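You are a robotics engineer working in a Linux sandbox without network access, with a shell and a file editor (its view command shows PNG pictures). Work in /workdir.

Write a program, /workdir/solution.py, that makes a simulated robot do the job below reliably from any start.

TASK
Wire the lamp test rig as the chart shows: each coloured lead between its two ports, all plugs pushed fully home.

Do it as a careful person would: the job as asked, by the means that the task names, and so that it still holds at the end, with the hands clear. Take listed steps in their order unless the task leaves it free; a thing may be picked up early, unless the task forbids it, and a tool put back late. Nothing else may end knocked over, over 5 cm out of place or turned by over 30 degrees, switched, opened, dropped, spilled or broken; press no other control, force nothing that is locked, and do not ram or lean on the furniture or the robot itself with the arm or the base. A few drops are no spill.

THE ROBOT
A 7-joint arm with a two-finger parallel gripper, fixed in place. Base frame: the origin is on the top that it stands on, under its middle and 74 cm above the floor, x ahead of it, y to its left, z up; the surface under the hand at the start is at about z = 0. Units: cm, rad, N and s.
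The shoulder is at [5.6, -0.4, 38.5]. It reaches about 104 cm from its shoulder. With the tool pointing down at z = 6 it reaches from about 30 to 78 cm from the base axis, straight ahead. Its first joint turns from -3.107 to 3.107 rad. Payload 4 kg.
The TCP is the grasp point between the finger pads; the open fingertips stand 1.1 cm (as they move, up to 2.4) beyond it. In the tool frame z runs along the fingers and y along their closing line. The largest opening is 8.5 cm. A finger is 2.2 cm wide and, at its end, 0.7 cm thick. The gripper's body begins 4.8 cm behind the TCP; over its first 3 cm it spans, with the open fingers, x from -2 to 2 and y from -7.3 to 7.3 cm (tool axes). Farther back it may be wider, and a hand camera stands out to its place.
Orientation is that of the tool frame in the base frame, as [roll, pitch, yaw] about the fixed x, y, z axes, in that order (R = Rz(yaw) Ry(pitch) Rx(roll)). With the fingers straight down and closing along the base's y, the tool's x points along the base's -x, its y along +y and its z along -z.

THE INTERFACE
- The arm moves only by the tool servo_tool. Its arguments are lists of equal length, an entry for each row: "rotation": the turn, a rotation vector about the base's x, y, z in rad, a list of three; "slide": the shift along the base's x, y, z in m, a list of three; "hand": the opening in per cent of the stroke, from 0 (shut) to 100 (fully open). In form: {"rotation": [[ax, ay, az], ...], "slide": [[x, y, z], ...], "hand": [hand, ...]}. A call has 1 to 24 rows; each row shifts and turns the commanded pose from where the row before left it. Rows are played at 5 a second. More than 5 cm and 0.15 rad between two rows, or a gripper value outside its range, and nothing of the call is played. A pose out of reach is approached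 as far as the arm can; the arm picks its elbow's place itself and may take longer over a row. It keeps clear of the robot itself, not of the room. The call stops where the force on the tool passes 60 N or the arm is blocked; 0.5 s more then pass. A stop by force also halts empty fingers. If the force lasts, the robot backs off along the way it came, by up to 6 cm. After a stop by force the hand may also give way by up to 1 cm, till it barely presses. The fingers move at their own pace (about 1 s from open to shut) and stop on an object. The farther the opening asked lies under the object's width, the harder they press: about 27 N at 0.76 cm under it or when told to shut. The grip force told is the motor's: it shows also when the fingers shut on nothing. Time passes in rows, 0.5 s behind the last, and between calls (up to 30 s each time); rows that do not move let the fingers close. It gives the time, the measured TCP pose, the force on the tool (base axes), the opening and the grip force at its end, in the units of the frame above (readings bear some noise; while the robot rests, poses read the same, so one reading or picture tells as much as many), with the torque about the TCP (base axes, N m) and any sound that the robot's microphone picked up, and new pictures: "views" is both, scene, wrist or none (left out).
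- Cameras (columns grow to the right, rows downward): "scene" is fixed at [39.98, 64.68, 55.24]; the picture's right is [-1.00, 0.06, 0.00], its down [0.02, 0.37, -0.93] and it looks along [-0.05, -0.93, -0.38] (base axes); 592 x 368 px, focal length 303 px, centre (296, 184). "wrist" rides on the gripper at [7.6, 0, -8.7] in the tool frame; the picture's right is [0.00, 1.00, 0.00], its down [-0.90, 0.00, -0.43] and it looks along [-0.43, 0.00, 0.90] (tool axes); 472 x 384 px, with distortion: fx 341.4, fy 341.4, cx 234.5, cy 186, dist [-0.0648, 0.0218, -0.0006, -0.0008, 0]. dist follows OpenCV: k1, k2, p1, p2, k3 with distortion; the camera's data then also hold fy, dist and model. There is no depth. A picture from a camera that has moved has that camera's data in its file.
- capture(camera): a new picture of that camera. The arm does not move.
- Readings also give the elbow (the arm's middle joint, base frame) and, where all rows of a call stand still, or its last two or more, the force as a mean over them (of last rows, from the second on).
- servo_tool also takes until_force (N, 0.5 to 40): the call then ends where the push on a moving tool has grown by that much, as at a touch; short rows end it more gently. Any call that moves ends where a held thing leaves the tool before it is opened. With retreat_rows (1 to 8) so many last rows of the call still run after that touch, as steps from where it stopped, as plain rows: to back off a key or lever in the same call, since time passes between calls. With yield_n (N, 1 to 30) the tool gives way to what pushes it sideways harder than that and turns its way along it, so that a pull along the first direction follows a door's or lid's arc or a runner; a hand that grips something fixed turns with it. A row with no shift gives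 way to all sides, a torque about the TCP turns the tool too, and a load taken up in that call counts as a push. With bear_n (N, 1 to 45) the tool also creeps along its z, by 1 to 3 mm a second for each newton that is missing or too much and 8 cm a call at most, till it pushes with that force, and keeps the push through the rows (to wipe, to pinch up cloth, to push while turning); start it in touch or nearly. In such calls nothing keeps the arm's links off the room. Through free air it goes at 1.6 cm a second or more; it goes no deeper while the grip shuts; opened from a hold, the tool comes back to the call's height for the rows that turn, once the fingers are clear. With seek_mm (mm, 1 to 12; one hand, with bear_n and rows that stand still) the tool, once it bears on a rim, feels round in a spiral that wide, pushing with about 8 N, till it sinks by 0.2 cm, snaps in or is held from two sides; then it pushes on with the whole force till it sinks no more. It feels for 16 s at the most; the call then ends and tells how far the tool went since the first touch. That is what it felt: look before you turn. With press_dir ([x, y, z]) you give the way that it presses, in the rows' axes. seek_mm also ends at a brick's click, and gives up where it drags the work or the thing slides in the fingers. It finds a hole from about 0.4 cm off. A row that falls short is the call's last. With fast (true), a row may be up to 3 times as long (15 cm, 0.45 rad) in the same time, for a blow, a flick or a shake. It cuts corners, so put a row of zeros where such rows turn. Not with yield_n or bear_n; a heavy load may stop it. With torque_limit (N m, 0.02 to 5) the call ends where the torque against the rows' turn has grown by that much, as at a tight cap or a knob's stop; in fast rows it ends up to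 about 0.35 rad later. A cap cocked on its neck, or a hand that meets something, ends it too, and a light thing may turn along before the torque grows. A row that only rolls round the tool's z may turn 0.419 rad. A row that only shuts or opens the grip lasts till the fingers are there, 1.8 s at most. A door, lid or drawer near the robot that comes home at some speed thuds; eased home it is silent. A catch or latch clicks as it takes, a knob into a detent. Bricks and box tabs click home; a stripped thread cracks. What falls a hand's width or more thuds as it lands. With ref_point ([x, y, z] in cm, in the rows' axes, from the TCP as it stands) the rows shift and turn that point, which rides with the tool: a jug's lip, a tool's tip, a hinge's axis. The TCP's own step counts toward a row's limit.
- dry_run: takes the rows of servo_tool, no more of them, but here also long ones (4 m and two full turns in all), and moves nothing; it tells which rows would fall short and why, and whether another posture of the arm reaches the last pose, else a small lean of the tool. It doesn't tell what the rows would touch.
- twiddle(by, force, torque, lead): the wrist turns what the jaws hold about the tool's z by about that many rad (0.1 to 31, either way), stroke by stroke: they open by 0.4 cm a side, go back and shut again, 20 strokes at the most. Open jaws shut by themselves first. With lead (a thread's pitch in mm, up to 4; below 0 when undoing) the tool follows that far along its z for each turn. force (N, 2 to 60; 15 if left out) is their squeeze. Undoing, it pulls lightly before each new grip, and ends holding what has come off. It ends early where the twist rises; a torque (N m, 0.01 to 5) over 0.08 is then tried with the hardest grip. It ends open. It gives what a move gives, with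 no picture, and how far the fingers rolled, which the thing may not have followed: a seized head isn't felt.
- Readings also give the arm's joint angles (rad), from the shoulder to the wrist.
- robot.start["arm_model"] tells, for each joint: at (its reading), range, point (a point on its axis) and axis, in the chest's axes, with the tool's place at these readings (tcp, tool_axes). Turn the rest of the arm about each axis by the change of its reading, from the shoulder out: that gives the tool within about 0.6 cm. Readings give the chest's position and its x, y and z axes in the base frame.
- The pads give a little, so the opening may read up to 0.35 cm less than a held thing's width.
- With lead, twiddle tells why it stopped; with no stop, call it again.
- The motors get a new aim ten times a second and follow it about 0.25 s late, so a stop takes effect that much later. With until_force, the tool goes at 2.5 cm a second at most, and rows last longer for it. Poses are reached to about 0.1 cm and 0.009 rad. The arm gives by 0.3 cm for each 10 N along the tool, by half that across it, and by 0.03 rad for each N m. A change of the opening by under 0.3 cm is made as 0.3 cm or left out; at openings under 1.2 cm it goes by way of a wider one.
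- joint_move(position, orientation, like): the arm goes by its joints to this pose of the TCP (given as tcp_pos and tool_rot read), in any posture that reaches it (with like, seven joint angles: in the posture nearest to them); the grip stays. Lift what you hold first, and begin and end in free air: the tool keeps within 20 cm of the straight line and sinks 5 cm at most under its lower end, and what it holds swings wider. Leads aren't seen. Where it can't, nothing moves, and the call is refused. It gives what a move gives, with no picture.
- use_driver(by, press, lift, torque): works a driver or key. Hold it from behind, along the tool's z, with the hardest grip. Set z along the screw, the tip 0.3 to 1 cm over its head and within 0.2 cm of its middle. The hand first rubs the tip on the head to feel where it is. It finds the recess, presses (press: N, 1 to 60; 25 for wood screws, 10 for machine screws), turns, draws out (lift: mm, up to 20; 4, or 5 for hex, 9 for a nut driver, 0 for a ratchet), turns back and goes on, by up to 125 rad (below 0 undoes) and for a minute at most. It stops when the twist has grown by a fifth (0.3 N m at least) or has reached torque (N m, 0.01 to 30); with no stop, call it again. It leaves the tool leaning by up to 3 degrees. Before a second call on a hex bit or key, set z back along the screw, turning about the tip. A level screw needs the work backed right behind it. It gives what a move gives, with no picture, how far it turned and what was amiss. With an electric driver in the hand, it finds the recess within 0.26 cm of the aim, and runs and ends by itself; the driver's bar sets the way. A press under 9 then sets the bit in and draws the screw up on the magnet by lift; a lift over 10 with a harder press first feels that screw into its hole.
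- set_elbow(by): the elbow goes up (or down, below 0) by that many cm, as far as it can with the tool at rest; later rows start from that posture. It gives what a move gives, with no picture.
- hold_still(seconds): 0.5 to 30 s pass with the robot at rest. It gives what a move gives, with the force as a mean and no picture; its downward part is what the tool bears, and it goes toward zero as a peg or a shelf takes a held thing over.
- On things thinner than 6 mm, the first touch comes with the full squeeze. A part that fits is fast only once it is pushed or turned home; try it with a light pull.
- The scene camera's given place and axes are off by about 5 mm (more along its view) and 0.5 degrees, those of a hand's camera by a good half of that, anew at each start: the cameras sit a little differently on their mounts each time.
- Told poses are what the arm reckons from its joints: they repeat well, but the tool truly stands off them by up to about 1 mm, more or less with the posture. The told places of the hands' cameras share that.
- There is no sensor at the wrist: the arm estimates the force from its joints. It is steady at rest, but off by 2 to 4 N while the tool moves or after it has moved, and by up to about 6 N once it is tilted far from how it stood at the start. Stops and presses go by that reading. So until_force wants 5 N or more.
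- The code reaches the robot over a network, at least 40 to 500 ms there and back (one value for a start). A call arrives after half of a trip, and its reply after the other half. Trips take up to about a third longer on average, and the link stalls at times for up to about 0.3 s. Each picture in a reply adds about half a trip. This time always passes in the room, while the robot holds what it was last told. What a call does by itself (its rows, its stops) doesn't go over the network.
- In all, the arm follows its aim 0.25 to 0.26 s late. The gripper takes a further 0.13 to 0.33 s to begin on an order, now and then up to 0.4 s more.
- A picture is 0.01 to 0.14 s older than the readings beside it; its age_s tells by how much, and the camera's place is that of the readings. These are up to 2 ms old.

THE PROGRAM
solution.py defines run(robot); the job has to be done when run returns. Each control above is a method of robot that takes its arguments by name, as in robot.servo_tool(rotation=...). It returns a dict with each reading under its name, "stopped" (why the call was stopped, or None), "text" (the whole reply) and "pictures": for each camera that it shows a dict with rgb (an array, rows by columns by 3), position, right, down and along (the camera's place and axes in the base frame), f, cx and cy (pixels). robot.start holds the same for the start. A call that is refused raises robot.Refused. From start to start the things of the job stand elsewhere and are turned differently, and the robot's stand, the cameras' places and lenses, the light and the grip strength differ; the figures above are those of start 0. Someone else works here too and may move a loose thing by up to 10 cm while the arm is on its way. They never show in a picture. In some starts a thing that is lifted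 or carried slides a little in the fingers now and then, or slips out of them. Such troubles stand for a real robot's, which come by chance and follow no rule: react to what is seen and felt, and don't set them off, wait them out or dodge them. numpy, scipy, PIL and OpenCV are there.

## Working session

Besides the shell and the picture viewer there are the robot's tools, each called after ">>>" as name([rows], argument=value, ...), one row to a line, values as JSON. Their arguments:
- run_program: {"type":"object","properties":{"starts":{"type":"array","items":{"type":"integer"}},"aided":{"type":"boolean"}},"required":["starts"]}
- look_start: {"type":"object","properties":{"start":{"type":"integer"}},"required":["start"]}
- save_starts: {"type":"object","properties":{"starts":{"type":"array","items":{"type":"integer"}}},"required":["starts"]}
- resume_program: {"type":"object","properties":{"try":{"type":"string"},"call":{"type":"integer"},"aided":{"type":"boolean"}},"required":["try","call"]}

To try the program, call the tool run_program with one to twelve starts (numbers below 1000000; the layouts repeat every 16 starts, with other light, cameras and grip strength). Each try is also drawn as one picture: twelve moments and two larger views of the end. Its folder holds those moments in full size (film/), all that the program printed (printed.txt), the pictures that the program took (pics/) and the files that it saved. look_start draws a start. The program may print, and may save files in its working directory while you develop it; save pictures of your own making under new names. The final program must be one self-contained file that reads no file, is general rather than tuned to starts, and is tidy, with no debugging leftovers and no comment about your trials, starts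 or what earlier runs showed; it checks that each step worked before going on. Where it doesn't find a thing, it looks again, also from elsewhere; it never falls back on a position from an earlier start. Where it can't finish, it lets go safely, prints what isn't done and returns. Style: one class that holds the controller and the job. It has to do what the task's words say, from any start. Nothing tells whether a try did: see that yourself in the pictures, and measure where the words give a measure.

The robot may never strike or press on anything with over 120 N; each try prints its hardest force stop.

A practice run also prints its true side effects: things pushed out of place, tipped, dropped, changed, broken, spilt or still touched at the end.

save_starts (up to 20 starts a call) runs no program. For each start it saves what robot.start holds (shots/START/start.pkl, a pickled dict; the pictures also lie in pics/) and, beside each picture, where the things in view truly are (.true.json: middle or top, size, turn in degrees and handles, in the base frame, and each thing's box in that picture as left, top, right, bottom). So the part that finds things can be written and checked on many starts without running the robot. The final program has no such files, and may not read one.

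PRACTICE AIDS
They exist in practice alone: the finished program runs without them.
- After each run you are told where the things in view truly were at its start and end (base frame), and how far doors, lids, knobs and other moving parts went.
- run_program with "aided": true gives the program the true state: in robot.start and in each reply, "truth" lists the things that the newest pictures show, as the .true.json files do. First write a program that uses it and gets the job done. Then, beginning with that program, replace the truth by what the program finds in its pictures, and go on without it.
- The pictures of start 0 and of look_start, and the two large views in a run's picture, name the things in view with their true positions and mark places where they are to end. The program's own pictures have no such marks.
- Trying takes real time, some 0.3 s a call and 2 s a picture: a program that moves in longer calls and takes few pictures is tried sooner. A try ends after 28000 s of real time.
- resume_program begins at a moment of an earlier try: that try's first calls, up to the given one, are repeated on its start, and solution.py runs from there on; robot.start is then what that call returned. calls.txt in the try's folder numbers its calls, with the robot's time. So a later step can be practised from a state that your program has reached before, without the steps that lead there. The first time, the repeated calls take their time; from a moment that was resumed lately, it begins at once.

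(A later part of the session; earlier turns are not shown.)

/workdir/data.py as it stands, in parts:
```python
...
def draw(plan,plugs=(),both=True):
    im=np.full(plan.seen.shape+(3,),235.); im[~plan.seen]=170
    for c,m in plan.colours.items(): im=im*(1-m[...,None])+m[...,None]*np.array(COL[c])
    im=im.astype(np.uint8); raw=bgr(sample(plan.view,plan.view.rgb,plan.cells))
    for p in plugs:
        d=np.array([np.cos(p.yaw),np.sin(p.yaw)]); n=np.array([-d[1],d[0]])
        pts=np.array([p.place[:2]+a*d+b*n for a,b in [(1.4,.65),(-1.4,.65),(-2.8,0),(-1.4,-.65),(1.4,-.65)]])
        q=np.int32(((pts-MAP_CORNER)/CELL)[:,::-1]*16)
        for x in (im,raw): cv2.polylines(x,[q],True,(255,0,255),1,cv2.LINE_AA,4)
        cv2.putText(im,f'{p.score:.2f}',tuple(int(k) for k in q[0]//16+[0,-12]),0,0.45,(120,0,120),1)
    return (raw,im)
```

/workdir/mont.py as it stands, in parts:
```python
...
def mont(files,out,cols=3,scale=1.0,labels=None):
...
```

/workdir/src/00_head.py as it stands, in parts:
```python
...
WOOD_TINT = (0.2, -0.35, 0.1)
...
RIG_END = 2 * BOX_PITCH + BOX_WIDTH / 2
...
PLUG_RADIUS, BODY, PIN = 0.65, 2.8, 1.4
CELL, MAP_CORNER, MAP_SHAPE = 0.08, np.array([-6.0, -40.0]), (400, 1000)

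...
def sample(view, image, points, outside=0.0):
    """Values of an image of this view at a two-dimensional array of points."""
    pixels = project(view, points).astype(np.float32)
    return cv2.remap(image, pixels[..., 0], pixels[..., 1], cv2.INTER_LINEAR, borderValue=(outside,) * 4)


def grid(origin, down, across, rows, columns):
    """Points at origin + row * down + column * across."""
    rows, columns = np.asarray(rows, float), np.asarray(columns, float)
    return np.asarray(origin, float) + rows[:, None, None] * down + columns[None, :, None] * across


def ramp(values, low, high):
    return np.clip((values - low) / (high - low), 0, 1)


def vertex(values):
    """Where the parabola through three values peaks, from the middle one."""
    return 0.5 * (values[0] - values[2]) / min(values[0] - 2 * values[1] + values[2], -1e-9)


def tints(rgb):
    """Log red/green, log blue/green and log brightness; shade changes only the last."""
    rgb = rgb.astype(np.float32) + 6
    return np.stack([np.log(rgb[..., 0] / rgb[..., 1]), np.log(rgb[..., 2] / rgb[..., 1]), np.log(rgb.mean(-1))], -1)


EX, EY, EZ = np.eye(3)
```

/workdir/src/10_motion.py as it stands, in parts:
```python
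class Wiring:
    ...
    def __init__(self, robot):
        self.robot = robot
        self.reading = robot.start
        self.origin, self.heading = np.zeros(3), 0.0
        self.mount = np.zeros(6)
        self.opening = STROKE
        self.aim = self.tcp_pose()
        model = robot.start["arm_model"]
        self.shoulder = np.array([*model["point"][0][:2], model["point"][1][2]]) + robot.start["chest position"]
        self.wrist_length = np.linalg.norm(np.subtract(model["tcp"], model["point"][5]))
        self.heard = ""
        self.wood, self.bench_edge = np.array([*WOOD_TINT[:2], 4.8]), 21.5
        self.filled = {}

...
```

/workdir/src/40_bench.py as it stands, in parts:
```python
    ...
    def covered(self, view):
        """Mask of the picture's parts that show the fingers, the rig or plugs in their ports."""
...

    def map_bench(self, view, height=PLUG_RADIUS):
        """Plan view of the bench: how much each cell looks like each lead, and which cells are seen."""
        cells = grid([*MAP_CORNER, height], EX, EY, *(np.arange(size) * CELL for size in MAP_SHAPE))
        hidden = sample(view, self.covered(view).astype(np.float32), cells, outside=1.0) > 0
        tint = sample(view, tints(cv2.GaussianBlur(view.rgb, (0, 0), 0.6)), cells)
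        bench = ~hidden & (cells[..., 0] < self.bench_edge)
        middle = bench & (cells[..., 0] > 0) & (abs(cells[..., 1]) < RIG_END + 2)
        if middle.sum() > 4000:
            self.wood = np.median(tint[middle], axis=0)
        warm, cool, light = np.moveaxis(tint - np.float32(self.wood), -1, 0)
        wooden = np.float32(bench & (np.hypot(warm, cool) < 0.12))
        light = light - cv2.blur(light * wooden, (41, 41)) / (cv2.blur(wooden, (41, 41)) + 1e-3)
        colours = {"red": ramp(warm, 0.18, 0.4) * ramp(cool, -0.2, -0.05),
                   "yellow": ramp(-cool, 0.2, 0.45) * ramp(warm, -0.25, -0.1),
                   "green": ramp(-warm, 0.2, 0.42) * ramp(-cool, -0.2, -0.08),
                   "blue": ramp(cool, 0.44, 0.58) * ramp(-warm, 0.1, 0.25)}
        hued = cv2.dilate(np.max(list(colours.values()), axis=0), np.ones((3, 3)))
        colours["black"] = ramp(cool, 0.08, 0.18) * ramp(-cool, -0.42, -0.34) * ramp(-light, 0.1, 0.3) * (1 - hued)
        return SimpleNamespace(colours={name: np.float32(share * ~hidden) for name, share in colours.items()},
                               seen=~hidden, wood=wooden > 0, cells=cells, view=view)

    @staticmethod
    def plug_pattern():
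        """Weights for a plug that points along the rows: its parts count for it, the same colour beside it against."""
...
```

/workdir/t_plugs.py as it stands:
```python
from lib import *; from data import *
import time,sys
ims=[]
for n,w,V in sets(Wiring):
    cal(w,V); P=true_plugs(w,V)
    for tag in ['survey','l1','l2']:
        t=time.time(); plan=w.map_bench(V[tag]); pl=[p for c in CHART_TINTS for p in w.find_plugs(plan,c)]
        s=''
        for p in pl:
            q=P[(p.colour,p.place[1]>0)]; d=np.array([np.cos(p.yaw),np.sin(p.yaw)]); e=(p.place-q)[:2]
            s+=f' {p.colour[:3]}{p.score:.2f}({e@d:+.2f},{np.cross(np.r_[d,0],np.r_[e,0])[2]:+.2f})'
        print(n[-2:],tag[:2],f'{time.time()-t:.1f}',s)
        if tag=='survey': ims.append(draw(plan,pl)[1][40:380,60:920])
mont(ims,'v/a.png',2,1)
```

View /workdir/v/a.png

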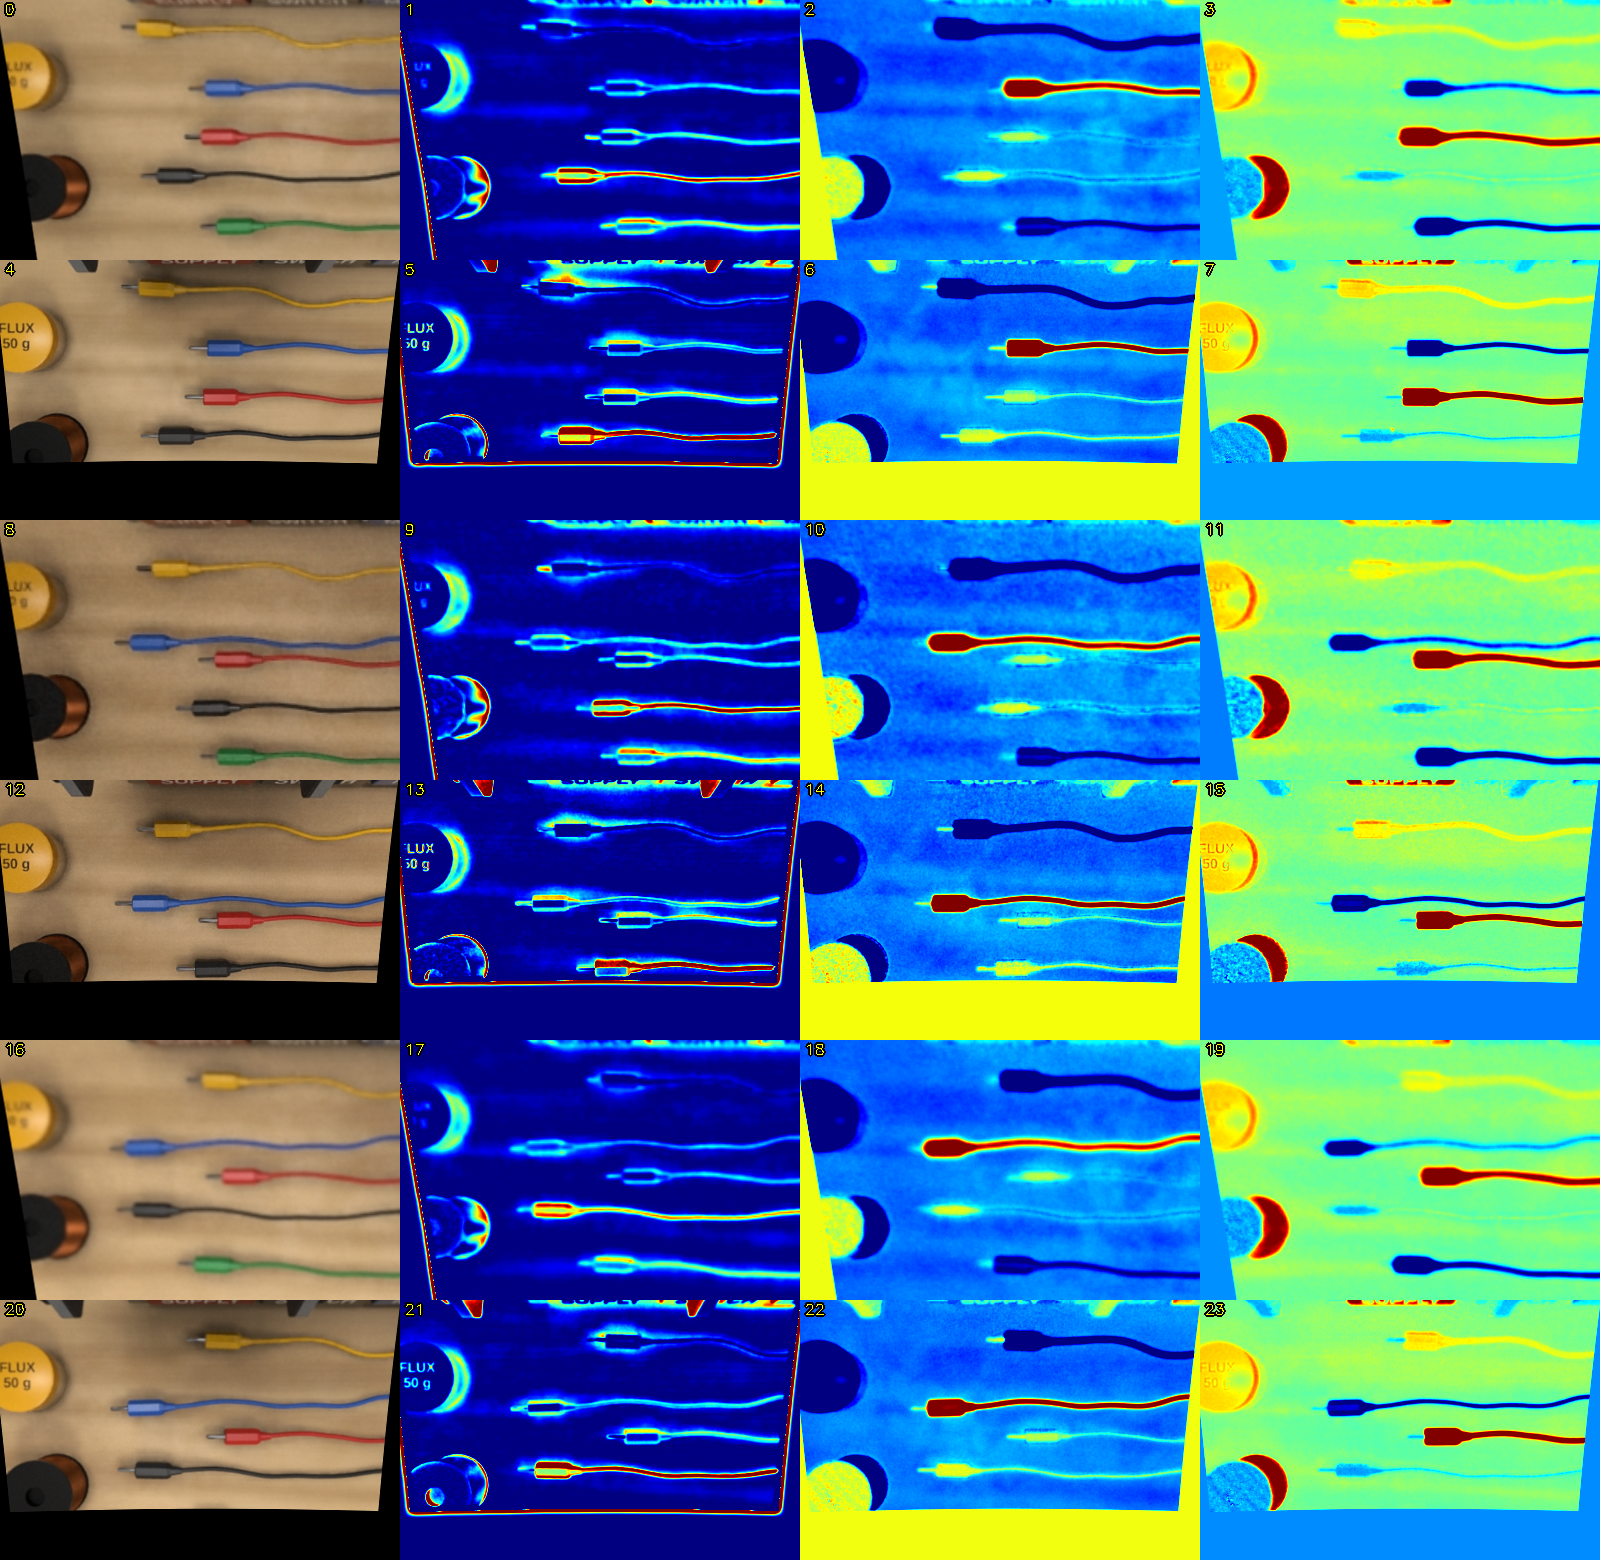

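```bash
cd /workdir && python3 - <<'E'
p='/workdir/src/40_bench.py'; s=open(p).read()
a=s.index('    def map_bench'); b=s.index('    @staticmethod\n    def plug_pattern')
s=s[:a]+'''    def map_bench(self, view, height=PLUG_RADIUS):
        """Plan view of the bench: how much each cell looks like each lead, where bulky things are, what is seen."""
        cells = grid([*MAP_CORNER, height], EX, EY, *(np.arange(size) * CELL for size in MAP_SHAPE))
        seen = sample(view, self.covered(view).astype(np.float32), cells, outside=1.0) == 0
        tint = sample(view, tints(cv2.GaussianBlur(view.rgb, (0, 0), 0.6)), cells)
        middle = seen & (cells[..., 0] > 0) & (cells[..., 0] < BENCH_EDGE) & (abs(cells[..., 1]) < RIG_END + 2)
        if middle.sum() > 4000:
            self.wood = np.median(tint[middle], axis=0)
        warm, cool, light = np.moveaxis(tint - self.wood, -1, 0)
        darkness = -light - backdrop(-light, seen, 2.6)
        colours = {"red": ramp(warm, 0.18, 0.4) * ramp(cool, -0.2, -0.05),
                   "yellow": ramp(-cool, 0.2, 0.45) * ramp(warm, -0.25, -0.1),
                   "green": ramp(-warm, 0.2, 0.42) * ramp(-cool, -0.2, -0.08),
                   "blue": ramp(cool, 0.33, 0.45) * ramp(cool - backdrop(cool, seen, 2.6), 0.1, 0.2)}
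        hued = cv2.dilate(np.max(list(colours.values()), axis=0), np.ones((5, 5)))
        colours["black"] = ramp(darkness + 2 * np.minimum(cool, 0.25), 0.45, 0.7) * ramp(darkness, 0.1, 0.25) * (1 - hued)
        solid = np.maximum(np.maximum(colours["red"], colours["yellow"]), ramp(-light, 0.5, 0.7) * ramp(cool, 0.1, 0.2))
        bulky = seen & (cells[..., 0] < BENCH_EDGE) & (backdrop(solid, seen, 2.6) > 0.5)
        bulky = cv2.dilate(np.uint8(bulky), np.ones((15, 15))) > 0
        return SimpleNamespace(colours={name: np.float32(share * (seen & ~bulky)) for name, share in colours.items()},
                               seen=seen, bulky=bulky, cells=cells, view=view)

'''+s[b:]
open(p,'w').write(s)
p='/workdir/src/00_head.py'; s=open(p).read()
s=s.replace('''def vertex(''','''def backdrop(values, seen, width):
    """What is left of a plan view when all rises narrower than width are cut off."""
    square = np.ones((round(width / CELL) | 1,) * 2)
    low = cv2.erode(np.where(seen, cv2.blur(values, (3, 3)), np.float32(9)), square)
    return cv2.dilate(np.where(seen, low, np.float32(-9)), square)


def vertex(''').replace('''CELL, MAP_CORNER''','''BENCH_EDGE = 21.5
CELL, MAP_CORNER''')
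open(p,'w').write(s)
p='/workdir/src/10_motion.py'; s=open(p).read()
s=s.replace("self.wood, self.bench_edge = np.array([*WOOD_TINT[:2], 4.8]), 21.5","self.wood = np.float32([*WOOD_TINT[:2], 4.8])")
open(p,'w').write(s)
s=open('data.py').read().replace("im[~plan.seen]=170","im[~plan.seen]=170; im[plan.bulky]=(200,160,200)"); open('data.py','w').write(s)
s=open('t_plugs.py').read().replace("if tag=='survey': ims.append(draw(plan,pl)[1][40:380,60:920])","ims.append(draw(plan,pl)[1][40:380,{'survey':slice(60,920),'l1':slice(490,920),'l2':slice(60,490)}[tag]])").replace("mont(ims,'v/a.png',2,1)","cv2.imwrite('v/a.png',np.vstack([np.hstack(ims[k:k+3]) for k in range(0,len(ims),3)])); ").replace("""({e@d:+.2f},{np.cross(np.r_[d,0],np.r_[e,0])[2]:+.2f})""","""{"!" if np.linalg.norm(e)>0.7 else ""}""")
open('t_plugs.py','w').write(s)
E
./build.sh src/dev_collect.py; python3 t_plugs.py
```

```text
t1 su 1.6  red0.89 red0.88 yel0.88 yel0.88 yel0.66! yel0.61! gre0.88 gre0.87 blu0.89 blu0.89 bla0.88 bla0.87 bla0.56! bla0.56! bla0.55! bla0.54!
t1 l1 0.8  red0.89 yel0.82 blu0.88 bla0.83 bla0.58! bla0.57!
t1 l2 0.6  red0.88 yel0.54! yel0.50! blu0.89 bla0.63
16 su 1.6  red0.88 red0.88 yel0.88 yel0.87 yel0.55! yel0.53! gre0.86 gre0.84 blu0.90 blu0.88 bla0.87 bla0.84 bla0.60! bla0.59! bla0.55!
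16 l1 0.6  red0.89 blu0.89 bla0.68 bla0.56! bla0.56! bla0.54!
16 l2 0.7  red0.87 yel0.66 yel0.52! blu0.89 bla0.68
20 su 1.5  red0.88 red0.88 red0.53! red0.52! yel0.88 yel0.83 yel0.58! yel0.54! gre0.87 gre0.87 blu0.89 blu0.88 bla0.87 bla0.86 bla0.60! bla0.57! bla0.56! bla0.54!
20 l1 0.7  red0.89 yel0.76 blu0.87 bla0.87 bla0.58! bla0.54!
20 l2 0.8  red0.77 yel0.85 yel0.51! yel0.50! blu0.79 bla0.88
23 su 1.5  red0.89 red0.87 yel0.87 yel0.87 yel0.57! yel0.53! gre0.87 gre0.86 blu0.90 blu0.89 bla0.88 bla0.87 bla0.61! bla0.59! bla0.55!
23 l1 0.9  red0.88 yel0.83 blu0.89 bla0.86 bla0.58! bla0.57! bla0.55! bla0.55!
23 l2 0.6  red0.87 yel0.52! yel0.51! blu0.88 bla0.87
24 su 1.7  red0.89 red0.89 yel0.88 yel0.88 yel0.58! yel0.54! gre0.88 gre0.88 blu0.89 blu0.88 blu0.58! bla0.89 bla0.83 bla0.53! bla0.52! bla0.52!
24 l1 0.7  red0.89 yel0.77 blu0.86 bla0.85 bla0.57! bla0.56! bla0.53!
24 l2 0.8  red0.88 yel0.81 yel0.52! yel0.51! blu0.89 bla0.84
28 su 1.5  red0.88 red0.86 yel0.85 yel0.85 yel0.54! gre0.84 gre0.84 blu0.89 blu0.88 bla0.85 bla0.84 bla0.60! bla0.56! bla0.55! bla0.55!
28 l1 0.7  red0.88 yel0.89 blu0.88 bla0.87 bla0.57! bla0.57! bla0.55!
28 l2 0.8  red0.87 yel0.55! blu0.89 bla0.89
31 su 1.5  red0.71 red0.63 yel0.87 yel0.86 yel0.54! yel0.52! gre0.86 gre0.85 blu0.89 blu0.89 bla0.84 bla0.84 bla0.58! bla0.56! bla0.55!
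31 l1 0.5  blu0.89 bla0.86 bla0.51!
31 l2 0.6  yel0.77 yel0.55! blu0.89 bla0.88
```

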